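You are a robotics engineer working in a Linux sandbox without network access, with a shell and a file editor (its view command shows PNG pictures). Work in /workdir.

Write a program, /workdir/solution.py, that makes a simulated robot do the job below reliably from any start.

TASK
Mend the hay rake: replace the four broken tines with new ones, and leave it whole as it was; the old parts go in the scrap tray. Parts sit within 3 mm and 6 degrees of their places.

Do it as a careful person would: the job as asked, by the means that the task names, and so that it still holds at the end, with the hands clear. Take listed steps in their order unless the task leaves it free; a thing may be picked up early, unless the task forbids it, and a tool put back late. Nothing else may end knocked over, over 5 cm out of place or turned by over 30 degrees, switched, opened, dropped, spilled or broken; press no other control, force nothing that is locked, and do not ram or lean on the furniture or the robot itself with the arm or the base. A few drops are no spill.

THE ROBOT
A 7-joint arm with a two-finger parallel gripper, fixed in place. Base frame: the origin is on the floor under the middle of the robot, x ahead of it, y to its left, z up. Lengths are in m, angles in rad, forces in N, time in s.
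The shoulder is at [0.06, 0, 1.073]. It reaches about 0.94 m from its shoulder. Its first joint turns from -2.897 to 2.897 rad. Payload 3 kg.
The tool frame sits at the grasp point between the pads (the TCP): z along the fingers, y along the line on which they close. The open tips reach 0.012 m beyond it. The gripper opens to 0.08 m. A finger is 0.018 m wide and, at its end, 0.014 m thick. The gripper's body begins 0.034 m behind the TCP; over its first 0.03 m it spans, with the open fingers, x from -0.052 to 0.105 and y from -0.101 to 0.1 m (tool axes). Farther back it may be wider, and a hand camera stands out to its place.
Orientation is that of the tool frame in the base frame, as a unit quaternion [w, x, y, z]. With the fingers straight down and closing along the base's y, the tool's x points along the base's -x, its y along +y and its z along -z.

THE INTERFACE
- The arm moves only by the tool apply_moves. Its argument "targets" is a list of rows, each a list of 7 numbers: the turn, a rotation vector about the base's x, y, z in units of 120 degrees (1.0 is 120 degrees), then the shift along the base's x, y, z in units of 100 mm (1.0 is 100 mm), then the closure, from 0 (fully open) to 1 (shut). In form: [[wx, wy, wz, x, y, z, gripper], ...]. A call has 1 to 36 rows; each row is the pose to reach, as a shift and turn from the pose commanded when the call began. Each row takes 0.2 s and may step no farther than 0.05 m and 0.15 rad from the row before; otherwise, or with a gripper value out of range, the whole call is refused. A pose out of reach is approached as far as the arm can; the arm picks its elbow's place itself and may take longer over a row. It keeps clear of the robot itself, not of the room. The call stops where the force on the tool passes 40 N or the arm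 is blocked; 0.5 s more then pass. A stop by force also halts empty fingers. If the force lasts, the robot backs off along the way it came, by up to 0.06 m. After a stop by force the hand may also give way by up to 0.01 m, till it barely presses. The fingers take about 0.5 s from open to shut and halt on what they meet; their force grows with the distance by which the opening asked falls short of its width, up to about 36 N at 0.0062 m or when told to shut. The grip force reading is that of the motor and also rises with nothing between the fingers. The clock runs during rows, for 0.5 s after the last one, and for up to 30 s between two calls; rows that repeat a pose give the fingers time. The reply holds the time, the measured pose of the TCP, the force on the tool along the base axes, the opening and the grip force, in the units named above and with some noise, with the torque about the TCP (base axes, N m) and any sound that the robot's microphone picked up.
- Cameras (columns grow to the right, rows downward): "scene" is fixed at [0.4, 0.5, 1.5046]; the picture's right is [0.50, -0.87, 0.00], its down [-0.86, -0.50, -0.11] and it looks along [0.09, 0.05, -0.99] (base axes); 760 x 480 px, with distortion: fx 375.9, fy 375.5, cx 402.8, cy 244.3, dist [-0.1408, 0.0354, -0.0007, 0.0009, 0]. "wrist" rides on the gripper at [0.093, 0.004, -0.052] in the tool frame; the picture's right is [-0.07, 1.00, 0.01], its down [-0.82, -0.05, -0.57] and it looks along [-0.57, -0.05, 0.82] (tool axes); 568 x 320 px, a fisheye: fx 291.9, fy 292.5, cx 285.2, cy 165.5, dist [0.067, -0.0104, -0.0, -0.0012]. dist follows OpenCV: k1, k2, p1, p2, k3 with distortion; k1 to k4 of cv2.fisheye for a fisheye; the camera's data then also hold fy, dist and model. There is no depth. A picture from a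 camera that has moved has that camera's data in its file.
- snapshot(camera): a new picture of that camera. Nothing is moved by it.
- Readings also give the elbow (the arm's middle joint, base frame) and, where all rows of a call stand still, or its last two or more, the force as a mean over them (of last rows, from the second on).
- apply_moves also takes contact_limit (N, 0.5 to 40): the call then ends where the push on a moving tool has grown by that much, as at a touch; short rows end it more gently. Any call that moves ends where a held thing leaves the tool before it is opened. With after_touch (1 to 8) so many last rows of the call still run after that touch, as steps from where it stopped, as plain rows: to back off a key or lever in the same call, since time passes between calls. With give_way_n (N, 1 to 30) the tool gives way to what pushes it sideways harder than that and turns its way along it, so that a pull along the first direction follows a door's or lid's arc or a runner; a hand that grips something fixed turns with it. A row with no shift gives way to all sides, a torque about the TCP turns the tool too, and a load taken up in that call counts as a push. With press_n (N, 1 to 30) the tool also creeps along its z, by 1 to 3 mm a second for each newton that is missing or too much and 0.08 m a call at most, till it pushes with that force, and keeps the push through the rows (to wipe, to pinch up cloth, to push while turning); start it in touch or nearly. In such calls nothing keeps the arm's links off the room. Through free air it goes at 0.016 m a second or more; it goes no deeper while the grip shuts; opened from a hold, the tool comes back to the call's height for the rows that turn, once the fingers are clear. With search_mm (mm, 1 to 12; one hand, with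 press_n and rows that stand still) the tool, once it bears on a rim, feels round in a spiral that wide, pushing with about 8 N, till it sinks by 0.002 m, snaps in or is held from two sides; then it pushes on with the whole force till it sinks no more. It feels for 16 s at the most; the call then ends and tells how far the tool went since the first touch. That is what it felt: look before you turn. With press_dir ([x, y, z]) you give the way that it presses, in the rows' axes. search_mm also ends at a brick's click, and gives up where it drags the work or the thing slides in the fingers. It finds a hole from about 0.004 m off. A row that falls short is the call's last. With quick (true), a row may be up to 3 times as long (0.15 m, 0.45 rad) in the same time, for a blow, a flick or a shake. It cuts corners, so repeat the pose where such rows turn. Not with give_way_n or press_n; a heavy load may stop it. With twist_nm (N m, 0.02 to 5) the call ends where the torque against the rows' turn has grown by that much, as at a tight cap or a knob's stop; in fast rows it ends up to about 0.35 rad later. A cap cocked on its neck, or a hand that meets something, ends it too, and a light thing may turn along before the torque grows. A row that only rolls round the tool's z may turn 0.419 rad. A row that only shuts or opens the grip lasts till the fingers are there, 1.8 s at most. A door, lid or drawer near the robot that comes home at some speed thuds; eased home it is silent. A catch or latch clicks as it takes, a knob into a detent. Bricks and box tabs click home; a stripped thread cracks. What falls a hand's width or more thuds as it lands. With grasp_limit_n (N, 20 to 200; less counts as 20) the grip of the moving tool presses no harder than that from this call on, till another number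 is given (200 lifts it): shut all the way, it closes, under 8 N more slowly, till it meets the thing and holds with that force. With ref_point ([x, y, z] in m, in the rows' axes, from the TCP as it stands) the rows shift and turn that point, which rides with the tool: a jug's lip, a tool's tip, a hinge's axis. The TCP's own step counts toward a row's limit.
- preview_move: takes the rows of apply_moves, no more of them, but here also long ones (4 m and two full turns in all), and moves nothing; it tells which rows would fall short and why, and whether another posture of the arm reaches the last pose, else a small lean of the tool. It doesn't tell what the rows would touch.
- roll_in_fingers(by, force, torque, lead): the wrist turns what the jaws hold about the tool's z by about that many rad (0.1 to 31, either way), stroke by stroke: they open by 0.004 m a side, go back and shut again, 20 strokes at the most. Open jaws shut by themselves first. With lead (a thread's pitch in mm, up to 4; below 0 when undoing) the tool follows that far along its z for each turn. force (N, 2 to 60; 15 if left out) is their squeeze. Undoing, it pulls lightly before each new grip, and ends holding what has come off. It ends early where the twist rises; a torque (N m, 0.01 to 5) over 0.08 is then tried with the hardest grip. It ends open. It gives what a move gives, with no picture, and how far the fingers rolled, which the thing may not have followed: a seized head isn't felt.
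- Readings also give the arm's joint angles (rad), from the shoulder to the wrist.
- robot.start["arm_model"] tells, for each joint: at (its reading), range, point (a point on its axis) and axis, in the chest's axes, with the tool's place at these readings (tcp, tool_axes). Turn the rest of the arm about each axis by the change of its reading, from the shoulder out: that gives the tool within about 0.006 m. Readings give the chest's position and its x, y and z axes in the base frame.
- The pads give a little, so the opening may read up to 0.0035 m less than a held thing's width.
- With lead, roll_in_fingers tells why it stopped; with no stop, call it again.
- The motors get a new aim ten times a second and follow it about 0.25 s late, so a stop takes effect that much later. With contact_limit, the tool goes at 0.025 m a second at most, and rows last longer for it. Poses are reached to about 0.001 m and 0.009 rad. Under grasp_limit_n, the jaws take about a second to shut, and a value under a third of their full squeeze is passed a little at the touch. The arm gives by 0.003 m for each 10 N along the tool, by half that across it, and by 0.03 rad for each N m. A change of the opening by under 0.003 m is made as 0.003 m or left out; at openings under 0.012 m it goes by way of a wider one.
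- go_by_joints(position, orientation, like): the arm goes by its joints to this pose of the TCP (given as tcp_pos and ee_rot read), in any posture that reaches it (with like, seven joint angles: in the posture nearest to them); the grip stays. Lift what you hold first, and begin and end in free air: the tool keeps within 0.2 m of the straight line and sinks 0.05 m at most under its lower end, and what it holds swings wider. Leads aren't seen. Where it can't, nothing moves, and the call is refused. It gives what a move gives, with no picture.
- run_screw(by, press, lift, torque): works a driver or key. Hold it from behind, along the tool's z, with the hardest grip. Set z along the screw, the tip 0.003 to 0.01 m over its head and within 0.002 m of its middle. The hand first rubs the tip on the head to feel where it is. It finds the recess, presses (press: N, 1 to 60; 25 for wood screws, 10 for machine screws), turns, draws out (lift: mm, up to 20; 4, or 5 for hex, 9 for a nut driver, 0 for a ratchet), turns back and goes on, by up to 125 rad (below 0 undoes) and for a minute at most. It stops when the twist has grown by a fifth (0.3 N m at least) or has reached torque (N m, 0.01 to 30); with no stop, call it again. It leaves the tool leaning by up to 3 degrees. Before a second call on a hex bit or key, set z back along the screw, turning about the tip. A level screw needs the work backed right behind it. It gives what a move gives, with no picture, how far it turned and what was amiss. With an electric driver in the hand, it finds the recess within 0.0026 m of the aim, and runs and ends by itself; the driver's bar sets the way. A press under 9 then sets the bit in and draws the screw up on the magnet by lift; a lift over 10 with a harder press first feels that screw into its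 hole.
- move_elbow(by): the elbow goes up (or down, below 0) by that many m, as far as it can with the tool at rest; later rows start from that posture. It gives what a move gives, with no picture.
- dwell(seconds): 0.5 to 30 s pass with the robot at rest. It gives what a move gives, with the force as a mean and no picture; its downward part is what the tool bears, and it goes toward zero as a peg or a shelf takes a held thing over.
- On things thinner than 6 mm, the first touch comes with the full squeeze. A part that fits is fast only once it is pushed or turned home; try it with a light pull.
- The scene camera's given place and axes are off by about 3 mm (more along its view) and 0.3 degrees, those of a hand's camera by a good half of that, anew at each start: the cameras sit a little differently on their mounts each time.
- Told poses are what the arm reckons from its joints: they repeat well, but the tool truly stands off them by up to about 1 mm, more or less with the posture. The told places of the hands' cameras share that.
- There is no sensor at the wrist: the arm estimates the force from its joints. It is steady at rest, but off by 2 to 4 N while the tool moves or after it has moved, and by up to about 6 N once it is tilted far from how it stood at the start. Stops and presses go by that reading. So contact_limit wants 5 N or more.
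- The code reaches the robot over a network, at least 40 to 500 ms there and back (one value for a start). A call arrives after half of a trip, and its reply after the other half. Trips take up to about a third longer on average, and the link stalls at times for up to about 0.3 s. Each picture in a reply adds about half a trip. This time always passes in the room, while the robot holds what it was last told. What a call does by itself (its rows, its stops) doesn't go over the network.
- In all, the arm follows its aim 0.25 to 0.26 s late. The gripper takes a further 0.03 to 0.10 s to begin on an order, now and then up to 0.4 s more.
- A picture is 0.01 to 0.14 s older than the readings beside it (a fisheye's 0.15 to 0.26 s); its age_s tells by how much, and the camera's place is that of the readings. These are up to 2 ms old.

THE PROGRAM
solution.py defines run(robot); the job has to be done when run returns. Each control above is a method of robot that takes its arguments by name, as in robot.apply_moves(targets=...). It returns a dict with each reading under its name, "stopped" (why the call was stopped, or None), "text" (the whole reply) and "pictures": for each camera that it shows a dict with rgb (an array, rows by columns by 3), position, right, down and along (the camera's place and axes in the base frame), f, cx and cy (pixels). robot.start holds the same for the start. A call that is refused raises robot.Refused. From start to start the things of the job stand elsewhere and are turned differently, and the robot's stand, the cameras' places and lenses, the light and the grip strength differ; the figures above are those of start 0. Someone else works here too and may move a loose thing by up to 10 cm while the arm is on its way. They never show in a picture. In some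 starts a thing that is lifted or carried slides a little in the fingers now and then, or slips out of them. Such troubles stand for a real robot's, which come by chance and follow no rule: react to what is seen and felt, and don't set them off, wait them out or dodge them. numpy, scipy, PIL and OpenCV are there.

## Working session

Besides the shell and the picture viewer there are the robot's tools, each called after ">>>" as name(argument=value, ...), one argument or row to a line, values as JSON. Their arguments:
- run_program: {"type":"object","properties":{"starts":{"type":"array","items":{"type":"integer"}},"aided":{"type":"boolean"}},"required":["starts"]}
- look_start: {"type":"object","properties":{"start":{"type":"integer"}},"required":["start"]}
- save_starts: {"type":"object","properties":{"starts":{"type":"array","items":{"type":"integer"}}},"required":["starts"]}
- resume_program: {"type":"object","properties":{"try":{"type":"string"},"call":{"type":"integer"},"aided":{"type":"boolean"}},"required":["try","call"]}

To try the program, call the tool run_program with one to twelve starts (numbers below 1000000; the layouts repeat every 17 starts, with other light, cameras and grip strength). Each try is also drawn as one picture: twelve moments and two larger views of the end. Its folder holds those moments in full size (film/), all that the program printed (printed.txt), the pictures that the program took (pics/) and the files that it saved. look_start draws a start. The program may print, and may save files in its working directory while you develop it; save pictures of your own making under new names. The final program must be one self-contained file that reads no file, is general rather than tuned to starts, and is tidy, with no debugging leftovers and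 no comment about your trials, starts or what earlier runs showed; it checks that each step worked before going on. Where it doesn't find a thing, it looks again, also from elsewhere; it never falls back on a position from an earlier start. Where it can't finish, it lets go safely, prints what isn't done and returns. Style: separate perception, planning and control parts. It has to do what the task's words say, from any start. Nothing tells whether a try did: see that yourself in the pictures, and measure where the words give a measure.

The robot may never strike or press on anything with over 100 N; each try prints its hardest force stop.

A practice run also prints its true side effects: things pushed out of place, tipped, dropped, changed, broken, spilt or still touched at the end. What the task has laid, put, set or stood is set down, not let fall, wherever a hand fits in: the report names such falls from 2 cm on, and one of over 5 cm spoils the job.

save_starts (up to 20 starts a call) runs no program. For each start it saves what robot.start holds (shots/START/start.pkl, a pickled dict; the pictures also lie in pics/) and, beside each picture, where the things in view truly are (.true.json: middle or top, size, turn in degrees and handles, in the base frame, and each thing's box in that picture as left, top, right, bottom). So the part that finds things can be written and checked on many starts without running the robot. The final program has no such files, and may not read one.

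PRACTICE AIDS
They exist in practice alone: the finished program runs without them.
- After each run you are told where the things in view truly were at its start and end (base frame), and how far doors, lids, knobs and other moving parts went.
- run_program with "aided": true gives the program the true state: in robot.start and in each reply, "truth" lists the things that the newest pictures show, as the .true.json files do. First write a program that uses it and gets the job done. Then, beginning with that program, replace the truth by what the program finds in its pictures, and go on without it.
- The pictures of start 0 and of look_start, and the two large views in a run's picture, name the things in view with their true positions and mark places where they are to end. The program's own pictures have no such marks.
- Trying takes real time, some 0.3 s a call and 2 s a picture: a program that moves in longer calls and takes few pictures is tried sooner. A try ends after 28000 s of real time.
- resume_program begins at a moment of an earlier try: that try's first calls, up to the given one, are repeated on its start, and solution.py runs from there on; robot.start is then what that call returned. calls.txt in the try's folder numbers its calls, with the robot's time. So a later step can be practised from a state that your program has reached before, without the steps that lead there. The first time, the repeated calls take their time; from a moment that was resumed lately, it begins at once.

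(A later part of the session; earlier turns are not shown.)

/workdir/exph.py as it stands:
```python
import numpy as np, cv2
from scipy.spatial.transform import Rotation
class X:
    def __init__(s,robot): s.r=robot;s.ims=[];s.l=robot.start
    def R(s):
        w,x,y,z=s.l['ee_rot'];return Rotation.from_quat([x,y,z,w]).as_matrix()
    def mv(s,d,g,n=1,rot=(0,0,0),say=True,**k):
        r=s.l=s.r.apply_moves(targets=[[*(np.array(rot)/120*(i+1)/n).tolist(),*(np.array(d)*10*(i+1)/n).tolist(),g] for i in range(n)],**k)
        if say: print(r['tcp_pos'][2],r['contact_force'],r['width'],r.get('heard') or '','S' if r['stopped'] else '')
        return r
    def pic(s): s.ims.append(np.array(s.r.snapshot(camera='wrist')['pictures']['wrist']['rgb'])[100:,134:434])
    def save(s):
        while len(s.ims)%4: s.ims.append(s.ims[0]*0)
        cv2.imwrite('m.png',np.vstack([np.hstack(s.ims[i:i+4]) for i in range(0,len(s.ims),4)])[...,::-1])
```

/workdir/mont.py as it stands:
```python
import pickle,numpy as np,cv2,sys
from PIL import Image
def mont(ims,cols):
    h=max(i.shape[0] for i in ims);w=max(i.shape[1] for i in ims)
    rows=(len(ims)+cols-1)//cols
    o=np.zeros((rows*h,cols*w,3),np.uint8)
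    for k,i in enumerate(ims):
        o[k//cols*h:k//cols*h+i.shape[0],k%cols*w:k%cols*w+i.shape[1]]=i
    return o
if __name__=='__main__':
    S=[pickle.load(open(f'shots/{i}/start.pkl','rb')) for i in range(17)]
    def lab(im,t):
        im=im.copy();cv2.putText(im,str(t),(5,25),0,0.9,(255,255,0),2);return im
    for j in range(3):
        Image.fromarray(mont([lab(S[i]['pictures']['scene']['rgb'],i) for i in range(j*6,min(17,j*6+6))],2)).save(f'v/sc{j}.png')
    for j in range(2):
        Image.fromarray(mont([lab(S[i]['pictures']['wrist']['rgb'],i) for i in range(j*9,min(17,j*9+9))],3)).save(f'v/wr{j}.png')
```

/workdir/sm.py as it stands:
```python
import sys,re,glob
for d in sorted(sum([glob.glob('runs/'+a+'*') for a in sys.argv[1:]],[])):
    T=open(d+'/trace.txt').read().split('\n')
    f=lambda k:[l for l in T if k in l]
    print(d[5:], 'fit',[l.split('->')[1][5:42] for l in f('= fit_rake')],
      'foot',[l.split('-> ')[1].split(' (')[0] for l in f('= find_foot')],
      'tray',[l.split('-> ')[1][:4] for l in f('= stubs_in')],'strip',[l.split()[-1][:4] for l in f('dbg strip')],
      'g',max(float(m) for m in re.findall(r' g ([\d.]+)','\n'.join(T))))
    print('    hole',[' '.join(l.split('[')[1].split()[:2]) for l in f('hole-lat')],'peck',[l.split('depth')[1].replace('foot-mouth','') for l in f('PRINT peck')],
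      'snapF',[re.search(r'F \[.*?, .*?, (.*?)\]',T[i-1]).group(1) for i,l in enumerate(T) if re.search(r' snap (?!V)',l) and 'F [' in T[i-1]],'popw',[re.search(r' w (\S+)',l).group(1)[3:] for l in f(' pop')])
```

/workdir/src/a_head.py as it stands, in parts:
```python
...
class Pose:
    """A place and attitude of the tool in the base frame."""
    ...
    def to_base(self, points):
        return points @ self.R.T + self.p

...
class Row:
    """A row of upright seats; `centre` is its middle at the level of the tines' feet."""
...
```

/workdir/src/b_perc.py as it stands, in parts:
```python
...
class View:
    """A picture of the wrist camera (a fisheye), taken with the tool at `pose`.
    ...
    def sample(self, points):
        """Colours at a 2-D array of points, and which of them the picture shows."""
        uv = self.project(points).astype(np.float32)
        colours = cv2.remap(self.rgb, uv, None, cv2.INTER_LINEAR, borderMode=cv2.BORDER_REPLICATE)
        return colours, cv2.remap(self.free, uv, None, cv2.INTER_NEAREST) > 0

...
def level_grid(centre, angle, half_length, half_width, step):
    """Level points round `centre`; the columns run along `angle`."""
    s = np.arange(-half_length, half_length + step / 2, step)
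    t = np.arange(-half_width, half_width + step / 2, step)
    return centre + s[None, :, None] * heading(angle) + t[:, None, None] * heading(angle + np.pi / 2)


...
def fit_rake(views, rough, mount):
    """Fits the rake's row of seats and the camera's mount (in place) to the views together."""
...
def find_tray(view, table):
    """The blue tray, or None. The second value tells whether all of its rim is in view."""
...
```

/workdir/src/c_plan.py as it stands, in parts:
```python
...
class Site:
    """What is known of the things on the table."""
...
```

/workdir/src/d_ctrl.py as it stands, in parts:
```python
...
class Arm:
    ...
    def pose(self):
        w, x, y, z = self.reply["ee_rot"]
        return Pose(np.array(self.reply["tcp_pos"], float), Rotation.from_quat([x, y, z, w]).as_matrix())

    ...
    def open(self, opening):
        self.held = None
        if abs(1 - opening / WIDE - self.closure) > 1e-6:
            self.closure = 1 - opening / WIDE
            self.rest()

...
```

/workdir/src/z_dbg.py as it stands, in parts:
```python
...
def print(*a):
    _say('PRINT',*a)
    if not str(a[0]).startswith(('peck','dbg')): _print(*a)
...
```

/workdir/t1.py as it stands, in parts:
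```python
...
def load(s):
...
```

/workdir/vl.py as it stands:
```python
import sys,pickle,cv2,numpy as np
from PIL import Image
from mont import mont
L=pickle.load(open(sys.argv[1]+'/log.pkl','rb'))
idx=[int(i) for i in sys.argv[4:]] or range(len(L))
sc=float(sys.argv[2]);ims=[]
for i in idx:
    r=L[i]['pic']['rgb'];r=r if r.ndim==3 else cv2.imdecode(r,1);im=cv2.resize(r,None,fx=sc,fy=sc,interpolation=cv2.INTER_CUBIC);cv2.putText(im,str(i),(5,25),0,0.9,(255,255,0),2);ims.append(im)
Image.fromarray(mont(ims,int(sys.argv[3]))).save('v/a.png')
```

```bash
cd /workdir && for s in 112 113; do echo == $s; grep -A9 plan_laying runs/014_start$s/trace.txt | tail -10 | cut -c1-150; done; grep -E "plan_spare|plan_seat|fit_rake|>> take " runs/014_start115/trace.txt | cut -c1-200; grep -A3 -B3 "w 0.011" runs/014_start115/trace.txt | tail -9 | cut -c1-130; python3 sm.py 014 | grep -v '^  ' | cut -d' ' -f1,7-
```

```text
== 112
  = plan_laying  Part(False [-0.      0.      0.0478] [ 0.0015  0.     -1.    ] 0.0631) 0 -> Pose([0.407  0.4819 0.7836] yaw 122 tilt 45) (0.1s)
   #48 apply 14 79.2 [0.4064, 0.4819, 0.9208] F [1.9, 0.6, 2.3] w 0.0113 g 41.0  
   #49 apply 3 80.5 [0.4074, 0.483, 0.8235] F [0.5, -0.4, 2.2] w 0.0113 g 41.6  
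   #50 apply 21 85.4 [0.4069, 0.4815, 0.7822] F [1.6, 0.0, 3.2] w 0.0113 g 41.0  
   #51 apply 1 86.4 [0.4069, 0.4815, 0.7822] F [1.7, 0.0, 3.2] w 0.0214 g 0.0  
   #52 apply 3 87.7 [0.4069, 0.4817, 0.7797] F [1.3, 0.4, 7.4] w 0.0214 g 0.7  
   #53 apply 3 89.0 [0.407, 0.4822, 0.7793] F [0.3, 0.1, 10.4] w 0.0214 g 0.8  
PRINT dbg strip 7.25
   #54 apply 3 90.4 [0.4071, 0.4826, 0.7789] F [-0.9, 0.7, 15.2] w 0.0214 g 0.3  
PRINT dbg strip 12.049999999999999
== 113
  = plan_laying  Part(False [0.0001 0.     0.0468] [ 0.  0. -1.] 0.0606) 1 -> Pose([0.2549 0.5232 0.7887] yaw 85 tilt 40) (0.1s)
   #108 apply 4 188.6 [0.2549, 0.5238, 0.9223] F [-0.1, 0.2, -0.4] w 0.011 g 42.8  
   #109 apply 3 189.9 [0.2549, 0.523, 0.8279] F [-0.9, -1.1, 0.6] w 0.011 g 41.9  
   #110 apply 21 194.9 [0.2548, 0.5232, 0.788] F [0.3, -0.4, 0.9] w 0.0108 g 41.6  
   #111 apply 1 196.1 [0.2548, 0.5232, 0.788] F [0.4, -0.4, 0.8] w 0.0208 g 0.1  
   #112 apply 3 197.4 [0.2547, 0.5234, 0.7844] F [0.8, -0.2, 2.6] w 0.021 g 0.5  
>> find_tray 
   #113 apply 8 199.8 [0.2552, 0.5233, 0.8893] F [0.2, -0.4, 1.2] w 0.0208 g 0.1  
   #114 apply 1 201.4 [0.2552, 0.5232, 0.8895] F [0.1, -0.7, 1.4] w 0.08 g 0.0  
   #115 apply 4 202.9 [0.2817, 0.6073, 0.9511] F [-0.8, -0.6, -0.9] w 0.08 g 0.1  
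  = fit_rake [V2,V3,V4,V5,V6,V7] Row([0.3128 0.6737 0.765 ] -0.5498 0.0400 12) [-0.0006  0.0006  0.0002  0.0003 -0.0057 -0.0025] -> Row([0.315  0.6775 0.7645] -0.5666 0.0400 12) (1.5s)
>> take  Part(False [0.163  0.7742 0.7645] [0. 0. 1.] 0.0620) Pose([0.1606 0.7703 0.8076] yaw 238 tilt 65)
  = plan_spare_grip  [0.5806 0.4224 0.751 ] 1 -> Pose([0.5806 0.4224 0.8236] yaw 39 tilt 0) (0.1s)
>> take  Part(True [0.5806 0.4224 0.751 ] [0. 0. 1.] 0.1006) Pose([0.5806 0.4224 0.8236] yaw 39 tilt 0)
!! plan_seating Trouble('the hand has no room to set the tine')
    self.hover(plan_seating(site, site.rake.seat(seat), arm.held))
  File "solution.py", line 744, in plan_seating
014_start110 0.0391'] foot ['0.0013', '0.0012', '0.0011', '0.0007'] tray ['1.15', '2.33', '3.61', '4.79'] strip ['7.91', '8.01', '6.21', '8.81', '13.5', '18.0'] g 33.9
014_start111 0.0390'] foot ['0.0005', '-0.0009', '-0.0003', '0.0007'] tray ['1.32', '2.82', '4.25', '5.59'] strip [] g 31.8
014_start112 0.0407'] foot [] tray ['0.00'] strip ['7.25', '12.0', '14.9', '18.2', '20.3', '24.2'] g 41.6
014_start113 0.0391'] foot ['0.0009'] tray ['1.29', '1.30'] strip [] g 42.8
014_start114 0.0401'] foot ['0.0011', '0.0015', '0.0003', '0.0007'] tray ['1.17', '2.46', '3.88', '5.11'] strip ['9.21', '12.8', '15.8', '19.0', '21.7', '22.9'] g 24.8
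014_start115 -0.5666 0.0400'] foot [] tray ['1.17'] strip [] g 28.6
014_start116 0.0395'] foot ['0.0005', '0.0005', '-0.0006', '0.0004'] tray ['1.17', '2.31', '3.42', '4.70'] strip [] g 44.6
014_start117 0.0392'] foot ['0.0014', '0.0006', '0.0016', '0.0011'] tray ['1.21', '2.49', '3.84', '4.86'] strip [] g 40.8
014_start118 0.0391'] foot ['0.0010', '0.0006', '0.0009', '0.0006'] tray ['1.17', '2.45', '3.71', '4.78'] strip [] g 34.7
```

```bash
cd /workdir && cat > st.py <<'E'
import sys,re,glob,numpy as np
rows=[]
for d in sorted(sum([glob.glob('runs/'+a+'*') for a in sys.argv[1:]],[])):
    T=open(d+'/trace.txt').read()
    m=re.findall(r'= fit_rake.*-> Row\(\[.*?\] (\S+) (\S+)',T)[-1];ang=np.degrees(float(m[0]));sc=float(m[1])/.04
    prev=0
    for seg in T.split('>> pull_stub')[1:]:
        m=re.search(r'plan_stub_grip.*yaw (\S+) tilt (\d+)',seg);w=re.search(r' w (\S+) .*pop',seg);c=re.search(r'stubs_in_tray.*-> (\S+)',seg)
        if not c: continue
        c=float(c.group(1));s=re.findall(r'dbg strip (\S+)',seg)
        rows.append((int(m.group(2))>20,(float(m.group(1))-ang)%180,float(w.group(1))/sc*1000,'STUCK' if c-prev<.6 else ('freed%.0f'%max(map(float,s)) if s else ''),sc,d[14:]));prev=c
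rows.sort()
print(' | '.join('%s%.0f %.1f s%.2f %s'%('L' if r[0] else '',r[1],r[2],r[4],r[3]) for r in rows))
E
python3 st.py 010 013 014
```

```text
36 11.0 s0.97  | 36 11.2 s0.98  | 36 11.7 s0.98  | 36 11.7 s0.98  | 36 10.8 s0.97  | 37 11.2 s0.98  | 37 11.3 s0.98 STUCK | 37 11.6 s0.99  | 37 10.7 s0.99  | 37 11.5 s1.00 freed23 | 37 11.8 s1.01  | 38 11.7 s1.01  | 38 11.2 s1.03  | 38 11.7 s1.04  | 40 10.9 s0.99  | 40 11.1 s0.98  | 40 11.9 s1.00  | 40 11.6 s1.03 freed16 | 40 11.8 s1.01  | 40 11.2 s0.97  | 139 11.1 s1.02 STUCK | 139 11.8 s1.03  | 139 11.2 s1.04  | 139 11.7 s0.98  | 139 11.7 s0.98  | 139 11.2 s0.97  | 140 11.5 s0.98 freed18 | 140 11.8 s0.98  | 140 11.7 s0.98  | 140 11.5 s0.97 STUCK | 140 11.7 s0.97  | 140 11.0 s1.01  | 140 11.0 s1.01  | 140 10.9 s0.98  | 140 10.9 s0.98  | 140 11.1 s0.99  | 140 11.7 s0.98  | 140 11.9 s1.00  | 141 11.8 s1.03  | 141 11.7 s1.04  | 142 11.8 s1.01  | 143 11.6 s0.99  | 143 11.7 s1.01  | 143 10.9 s0.99  | 143 11.9 s1.00  | 143 11.7 s0.98  | 143 10.8 s0.97  | 144 11.2 s0.98  | 144 11.1 s0.97  | 144 11.0 s0.97 STUCK | 144 10.9 s0.98  | 144 11.7 s0.98  | L90 10.6 s0.99  | L90 10.7 s0.97  | L90 10.8 s0.97  | L90 10.3 s1.01  | L90 10.8 s1.04  | L90 10.6 s1.00 
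```

```bash
cd /workdir && cat exph.py > solution.py; cat >> solution.py <<'E'
def run(robot):
    x=X(robot);g=1-21/80
    y=x.R()[:,1];x.pic()
    x.mv([0,0,-0.002],g,2);x.pic()
    for d in (3,3,3,-6,-6,-3,-3,9):
        x.mv(y*d/1000,g,2);x.pic()
    x.mv([0,0,0.02],g,3);x.pic()
    x.save()
E
for f in runs/014*/trace.txt; do grep -A4 " snap $" $f | grep "w 0.02" | head -20 | awk '{printf "%s%s%s ", $9,$10,$11}' ; done | cut -c1-1500
```

```text
[0.7,0.8,-0.4] [1.7,1.2,-1.9] [0.3,1.1,-0.4] [0.4,0.2,-1.6] [0.1,-0.1,-0.5] [-0.3,-0.1,-1.6] [1.9,0.3,-0.5] [0.1,-0.3,-0.5] [-1.2,-0.4,-1.1] [-2.2,-0.2,-1.3] [-0.5,0.2,-0.9] [-0.3,0.1,-1.9] [-1.3,-0.2,-0.5] [-1.5,-0.2,-2.1] [-0.9,0.7,-1.1] [-1.2,-0.7,-0.8] [1.0,-0.1,0.3] [-0.2,-0.1,1.1] [1.3,-0.4,-0.5] [0.7,-0.4,-0.1] [0.5,-0.5,0.6] [-0.8,-0.4,-1.1] [-0.4,-0.6,0.3] [-0.5,-0.5,-1.4] [-0.1,-1.0,-0.3] [0.0,-1.6,-1.1] [1.0,-0.1,0.3] [-0.8,-1.6,0.9] [-1.1,1.2,0.8] [0.1,-1.5,0.3] [0.4,-0.4,1.2] [-1.2,-0.7,-0.2] [0.6,-0.1,0.3] [-1.8,0.1,0.0] [-1.7,0.9,-1.6] [-1.0,1.2,-2.1] [0.2,-0.7,-0.5] [0.0,-1.1,-2.2] [0.3,1.1,-1.1] [-1.5,-0.5,-2.3] [-0.6,0.2,-0.7] [-0.5,-0.2,-0.9] [0.3,-0.2,0.4] [1.0,-0.4,-0.8] [0.0,0.3,0.9] [-0.2,-1.1,-0.7] [-0.2,-0.2,-0.6] [-0.4,-0.1,0.1] [1.5,-0.3,0.9] [0.5,-0.4,-0.8] [0.6,0.1,-0.1] 
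```

>>> resume_program(
  try="014_start112",
  call=52,
)

```text
start 112: the program ran to its end; ended at 103 s after 21 calls; force stops 0; side effects: none; picture: runs/015_start112/film.png
truly, at the start (base frame, m): tine middle [0.512, 0.618, 0.812], turned -58.0 degrees; tine middle [0.62, 0.235, 0.798], turned 174.0 degrees; tine middle [0.555, 0.549, 0.812], turned -58.0 degrees; tine middle [0.577, 0.514, 0.812], turned -58.0 degrees; tine middle [0.652, 0.205, 0.798], turned 161.0 degrees; tine middle [0.684, 0.176, 0.798], turned 8.0 degrees; tine middle [0.641, 0.41, 0.812], turned -58.0 degrees; tine middle [0.662, 0.376, 0.812], turned -58.0 degrees; tine middle [0.684, 0.341, 0.812], turned -58.0 degrees; tine middle [0.716, 0.146, 0.798], turned 35.0 degrees; tine middle [0.727, 0.272, 0.812], turned -58.0 degrees; tine middle [0.748, 0.237, 0.812], turned -58.0 degrees; broken tine middle [0.534, 0.583, 0.792], turned -58.0 degrees; broken tine middle [0.598, 0.479, 0.792], turned -58.0 degrees; broken tine middle [0.62, 0.445, 0.792], turned -58.0 degrees; broken tine middle [0.705, 0.306, 0.792], turned -58.0 degrees
truly, at the end (base frame, m): tine middle [0.512, 0.618, 0.812], turned -58.0 degrees; tine middle [0.62, 0.235, 0.798], turned 174.0 degrees; tine middle [0.555, 0.549, 0.812], turned -58.0 degrees; tine middle [0.577, 0.514, 0.812], turned -58.0 degrees; tine middle [0.652, 0.205, 0.798], turned 161.0 degrees; tine middle [0.684, 0.176, 0.798], turned 8.0 degrees; tine middle [0.641, 0.41, 0.812], turned -58.0 degrees; tine middle [0.662, 0.376, 0.812], turned -58.0 degrees; tine middle [0.684, 0.341, 0.812], turned -58.0 degrees; tine middle [0.716, 0.146, 0.798], turned 35.0 degrees; tine middle [0.727, 0.272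, 0.812], turned -58.0 degrees; tine middle [0.748, 0.237, 0.812], turned -58.0 degrees; broken tine middle [0.413, 0.473, 0.749], turned 45.0 degrees; broken tine middle [0.598, 0.479, 0.792], turned -58.0 degrees; broken tine middle [0.62, 0.445, 0.792], turned -58.0 degrees; broken tine middle [0.705, 0.306, 0.792], turned -58.0 degrees
0.7794 [0.5, 0.4, 10.5] 0.0214  
0.7791 [0.9, 0.2, 11.0] 0.0214  
0.7785 [1.4, -1.1, 9.7] 0.0214  
0.7754 [1.1, -0.9, 3.3] 0.0214  
0.7753 [-0.2, -1.7, 2.4] 0.0214  
0.7753 [0.4, -0.9, 2.4] 0.0214  
0.7756 [0.3, -0.6, 2.4] 0.0214  
0.7757 [0.6, -0.4, 1.7] 0.0214  
0.7757 [0.8, -0.6, 1.4] 0.0214  
0.7958 [1.9, 0.4, 1.0] 0.0214
```

View /workdir/runs/015_start112/m.png

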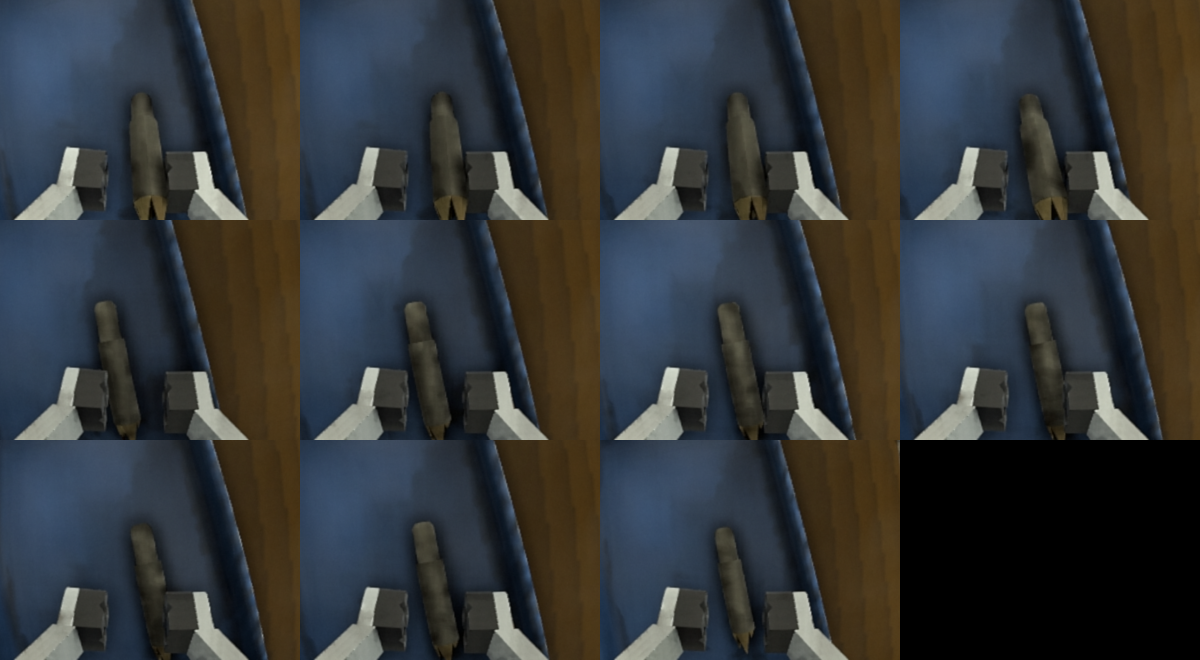

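```bash
cd /workdir && cat > z.py <<'E'
import glob,re,numpy as np,pickle,cv2
from PIL import Image
exec(open('src/a_head.py').read()+open('src/b_perc.py').read()+open('src/c_plan.py').read())
ims=[]
for d in sorted(glob.glob('runs/01[34]*')):
    T=open(d+'/trace.txt').read()
    c=np.array([[float(a),float(b)] for a,b in re.findall(r'= find_tray.*Tray\(\[ *(\S+) +(\S+) .*True',T)])
    print(d[14:],np.round(np.ptp(c,axis=0)*1000),len(re.findall('= find_tray',T)),end='; ')
    if d[5:8]=='014' and len(ims)<6:
        L=pickle.load(open(d+'/log.pkl','rb'))
        m=re.search(r'= fit_rake \[V(\d+).*-> Row\(\[(.*?)\] (\S+) (\S+)',T);row=Row(np.array(m.group(2).split(),float),float(m.group(3)),float(m.group(4)),12)
        ims.append(np.array(Image.open(d+'/pics/000_scene.png').convert('RGB')) if False else None)
E
python3 z.py; ls runs/014_start110/pics | head -4; ls shots | head -30; ls v
```

```text
0 [2. 2.] 7; 1 [5. 3.] 9; 2 [1. 2.] 9; 4 [3. 2.] 9; 6 [1. 1.] 9; 7 [9. 9.] 9; 110 [16.  5.] 9; 111 [1. 1.] 9; 112 [3. 4.] 3; 113 [1. 1.] 5; 114 [2. 1.] 9; 115 [1. 0.] 3; 116 [0. 1.] 9; 117 [2. 4.] 9; 118 [2. 3.] 9; 000_scene.json
000_scene.png
000_wrist.json
000_wrist.png
0
1
10
11
12
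13
14
15
16
17
1705
2
21
22
3
34
38
39
4
5
56
6
7
8
9
a.png
b.png
sc0.png
sc1.png
sc2.png
wr0.png
wr1.png
```

View /workdir/start0/pics/000_scene.png

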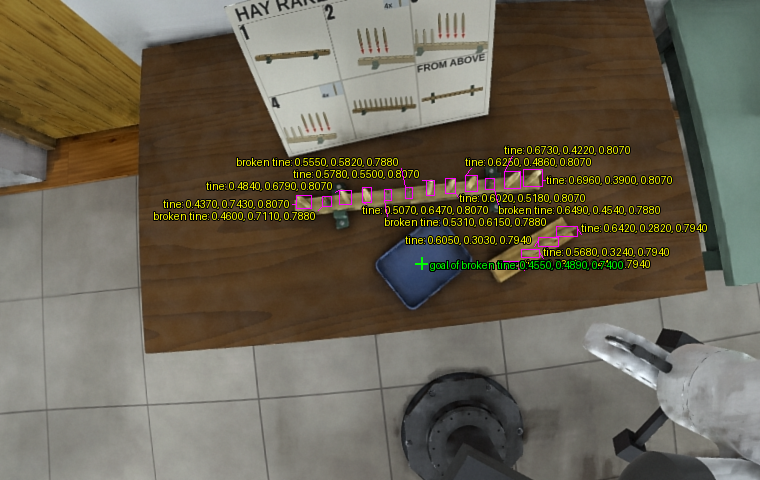

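```bash
cd /workdir && grep -h "= find_tray" runs/014_start110/trace.txt runs/013_start7/trace.txt | cut -c14-90 | awk 'NR%9<4 && NR%9>0'; grep -h "= find_tray" runs/013_start1/trace.txt | tail -1| cut -c14-90; python3 vl.py runs/014_start110 0.7 3 $(grep -h "= find_tray" runs/014_start110/trace.txt | head -3| awk '{print substr($3,2)}'); cp v/a.png v/b.png;  python3 vl.py runs/013_start1 0.7 3 $(grep -h "= find_tray" runs/013_start1/trace.txt | tail -3| awk '{print substr($3,2)}'); python3 -c "
from PIL import Image;import numpy as np
Image.fromarray(np.vstack([np.array(Image.open('v/b.png')),np.array(Image.open('v/a.png'))])).save('v/a.png')"
```

```text
 V1 0.7490 -> [Tray([0.3661 0.6164 0.749 ] -1.0447 0.1763 0.1207),True] (0.0s
 V11 0.7490 -> [Tray([0.3636 0.6216 0.749 ] -1.0517 0.1692 0.1213),True] (0.0
 V12 0.7490 -> [Tray([0.3788 0.6178 0.749 ] -1.0041 0.1687 0.1219),True] (0.0
 V1 0.7327 -> [Tray([0.2867 0.5948 0.7327] -0.7854 0.1697 0.1131),True] (0.0s
 V11 0.7327 -> [Tray([0.2787 0.6031 0.7327] -0.7584 0.1586 0.1165),True] (0.0
 V12 0.7327 -> [Tray([0.2784 0.6032 0.7327] -0.7598 0.1587 0.1162),True] (0.0
 V27 0.7500 -> [Tray([0.0461 0.684  0.75  ] -0.8409 0.1736 0.1076),True] (0.0
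```

View /workdir/v/a.png

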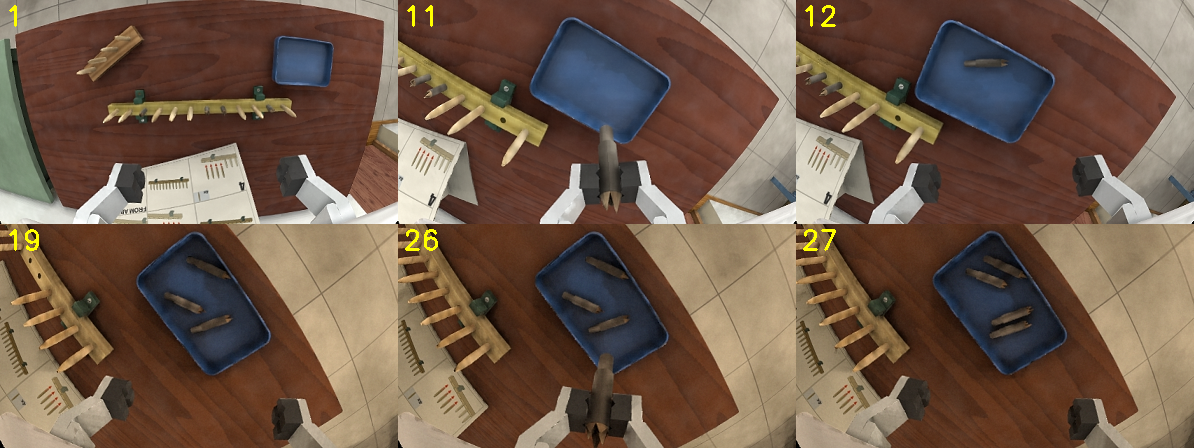

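```bash
cd /workdir && cat > ld.py <<'E'
import glob,re,numpy as np,pickle,cv2
from PIL import Image
exec(open('src/a_head.py').read()+open('src/b_perc.py').read()+open('src/c_plan.py').read())
np.set_printoptions(precision=3,suppress=True,linewidth=200)
class Run:
    def __init__(s,d):
        s.d=d;s.name=d.split('start')[1];s.T=open(d+'/trace.txt').read();s.L=pickle.load(open(d+'/log.pkl','rb'))
        m=re.findall(r'= fit_rake.*-> Row\(\[(.*?)\] (\S+) (\S+)',s.T)
        if m: m=m[-1];s.rake=Row(np.array(m[0].split(),float),float(m[1]),float(m[2]),12);s.site=Site(s.rake,['whole']*12)
    def v(s,i):
        l=s.L[int(i)];p=dict(l['pic']);p['rgb']=cv2.imdecode(p['rgb'],1);return View(p,Pose(l['p'],l['R']),l['w'],l['mount'])
def runs(*pats): return [Run(d) for p in pats for d in sorted(glob.glob('runs/'+p))]
E
cat > z.py <<'E'
from ld import *
for r in runs('01[034]*'):
    i=re.findall(r'= stubs_in_tray V(\d+)',r.T)[0];v=r.v(i);t,_=find_tray(v,r.site.table)
    c,s=v.sample(level_grid(t.centre,t.angle,.06,.04,.002));m=np.median(c[s],0)
    f,s=v.sample(v.pose.to_base(np.array([[[0.01,sg*(0.04+y),z] for y in(.011,.013,.015)] for sg in(1,-1) for z in(-.012,-.015,-.018)])));w=np.median(f.reshape(-1,3),0)
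    print(r.name,'tray b/r %.2f b/g %.2f'%(m[2]/m[0],m[2]/m[1]),'white b/r %.2f b/g %.2f'%(w[2]/w[0],w[2]/w[1]),w.round(),end=' | ')
E
python3 z.py
```

```text
3 tray b/r 2.06 b/g 1.36 white b/r 1.07 b/g 1.02 [185. 195. 199.] | 5 tray b/r 1.64 b/g 1.23 white b/r 1.01 b/g 0.94 [190. 202. 191.] | 0 tray b/r 1.61 b/g 1.31 white b/r 1.04 b/g 0.97 [149. 160. 155.] | 1 tray b/r 1.48 b/g 1.26 white b/r 0.79 b/g 0.86 [169. 155. 133.] | 2 tray b/r 1.59 b/g 1.26 white b/r 1.01 b/g 0.97 [170. 176. 171.] | 4 tray b/r 1.79 b/g 1.31 white b/r 1.05 b/g 1.02 [173. 178. 181.] | 6 tray b/r 1.53 b/g 1.24 white b/r 1.04 b/g 0.94 [165. 181. 171.] | 7 tray b/r 1.82 b/g 1.34 white b/r 1.02 b/g 1.02 [158. 159. 162.] | 110 tray b/r 1.84 b/g 1.37 white b/r 0.99 b/g 0.98 [191. 193. 190.] | 111 tray b/r 1.55 b/g 1.31 white b/r 1.00 b/g 1.02 [200. 194. 199.] | 112 tray b/r 1.60 b/g 1.26 white b/r 0.95 b/g 0.92 [179. 184. 169.] | 113 tray b/r 1.78 b/g 1.35 white b/r 1.00 b/g 0.99 [171. 171. 171.] | 114 tray b/r 2.02 b/g 1.42 white b/r 1.05 b/g 1.02 [188. 193. 198.] | 115 tray b/r 1.79 b/g 1.34 white b/r 1.05 b/g 1.00 [142. 149. 149.] | 116 tray b/r 1.55 b/g 1.28 white b/r 1.02 b/g 0.97 [184. 192. 187.] | 117 tray b/r 1.74 b/g 1.42 white b/r 1.03 b/g 1.08 [164. 156. 168.] | 118 tray b/r 1.68 b/g 1.32 white b/r 0.98 b/g 0.93 [153. 160. 149.] | 
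```

```bash
cd /workdir && cat > z.py <<'E'
from ld import *
for r in runs('01[034]*'):
    W=[]
    for i in range(len(r.L)):
        v=r.v(i)
        f,s=v.sample(v.pose.to_base(np.array([[[0.01,sg*(r.L[i]['w']/2+y),z] for y in(.011,.013,.015)] for sg in(1,-1) for z in(-.012,-.015,-.018)])));w=np.median(f.reshape(-1,3),0);W.append([w[2]/w[0],w[1]])
    W=np.array(W);print(r.name,'%.2f-%.2f %d-%d'%(W[:,0].min(),W[:,0].max(),W[:,1].min(),W[:,1].max()),end=' | ')
E
python3 z.py
```

```text
3 1.04-1.10 160-239 | 5 0.85-1.02 143-226 | 0 0.96-1.04 127-209 | 1 0.73-0.82 111-187 | 2 0.96-1.02 152-204 | 4 0.99-1.08 121-207 | 6 0.98-1.05 140-243 | 7 0.99-1.04 135-189 | 110 0.96-1.01 166-242 | 111 0.94-1.00 150-216 | 112 0.91-0.95 156-206 | 113 0.97-1.02 128-196 | 114 1.01-1.07 126-217 | 115 1.03-1.08 149-248 | 116 0.96-1.02 175-229 | 117 0.98-1.04 120-185 | 118 0.95-1.00 131-188 | 
```

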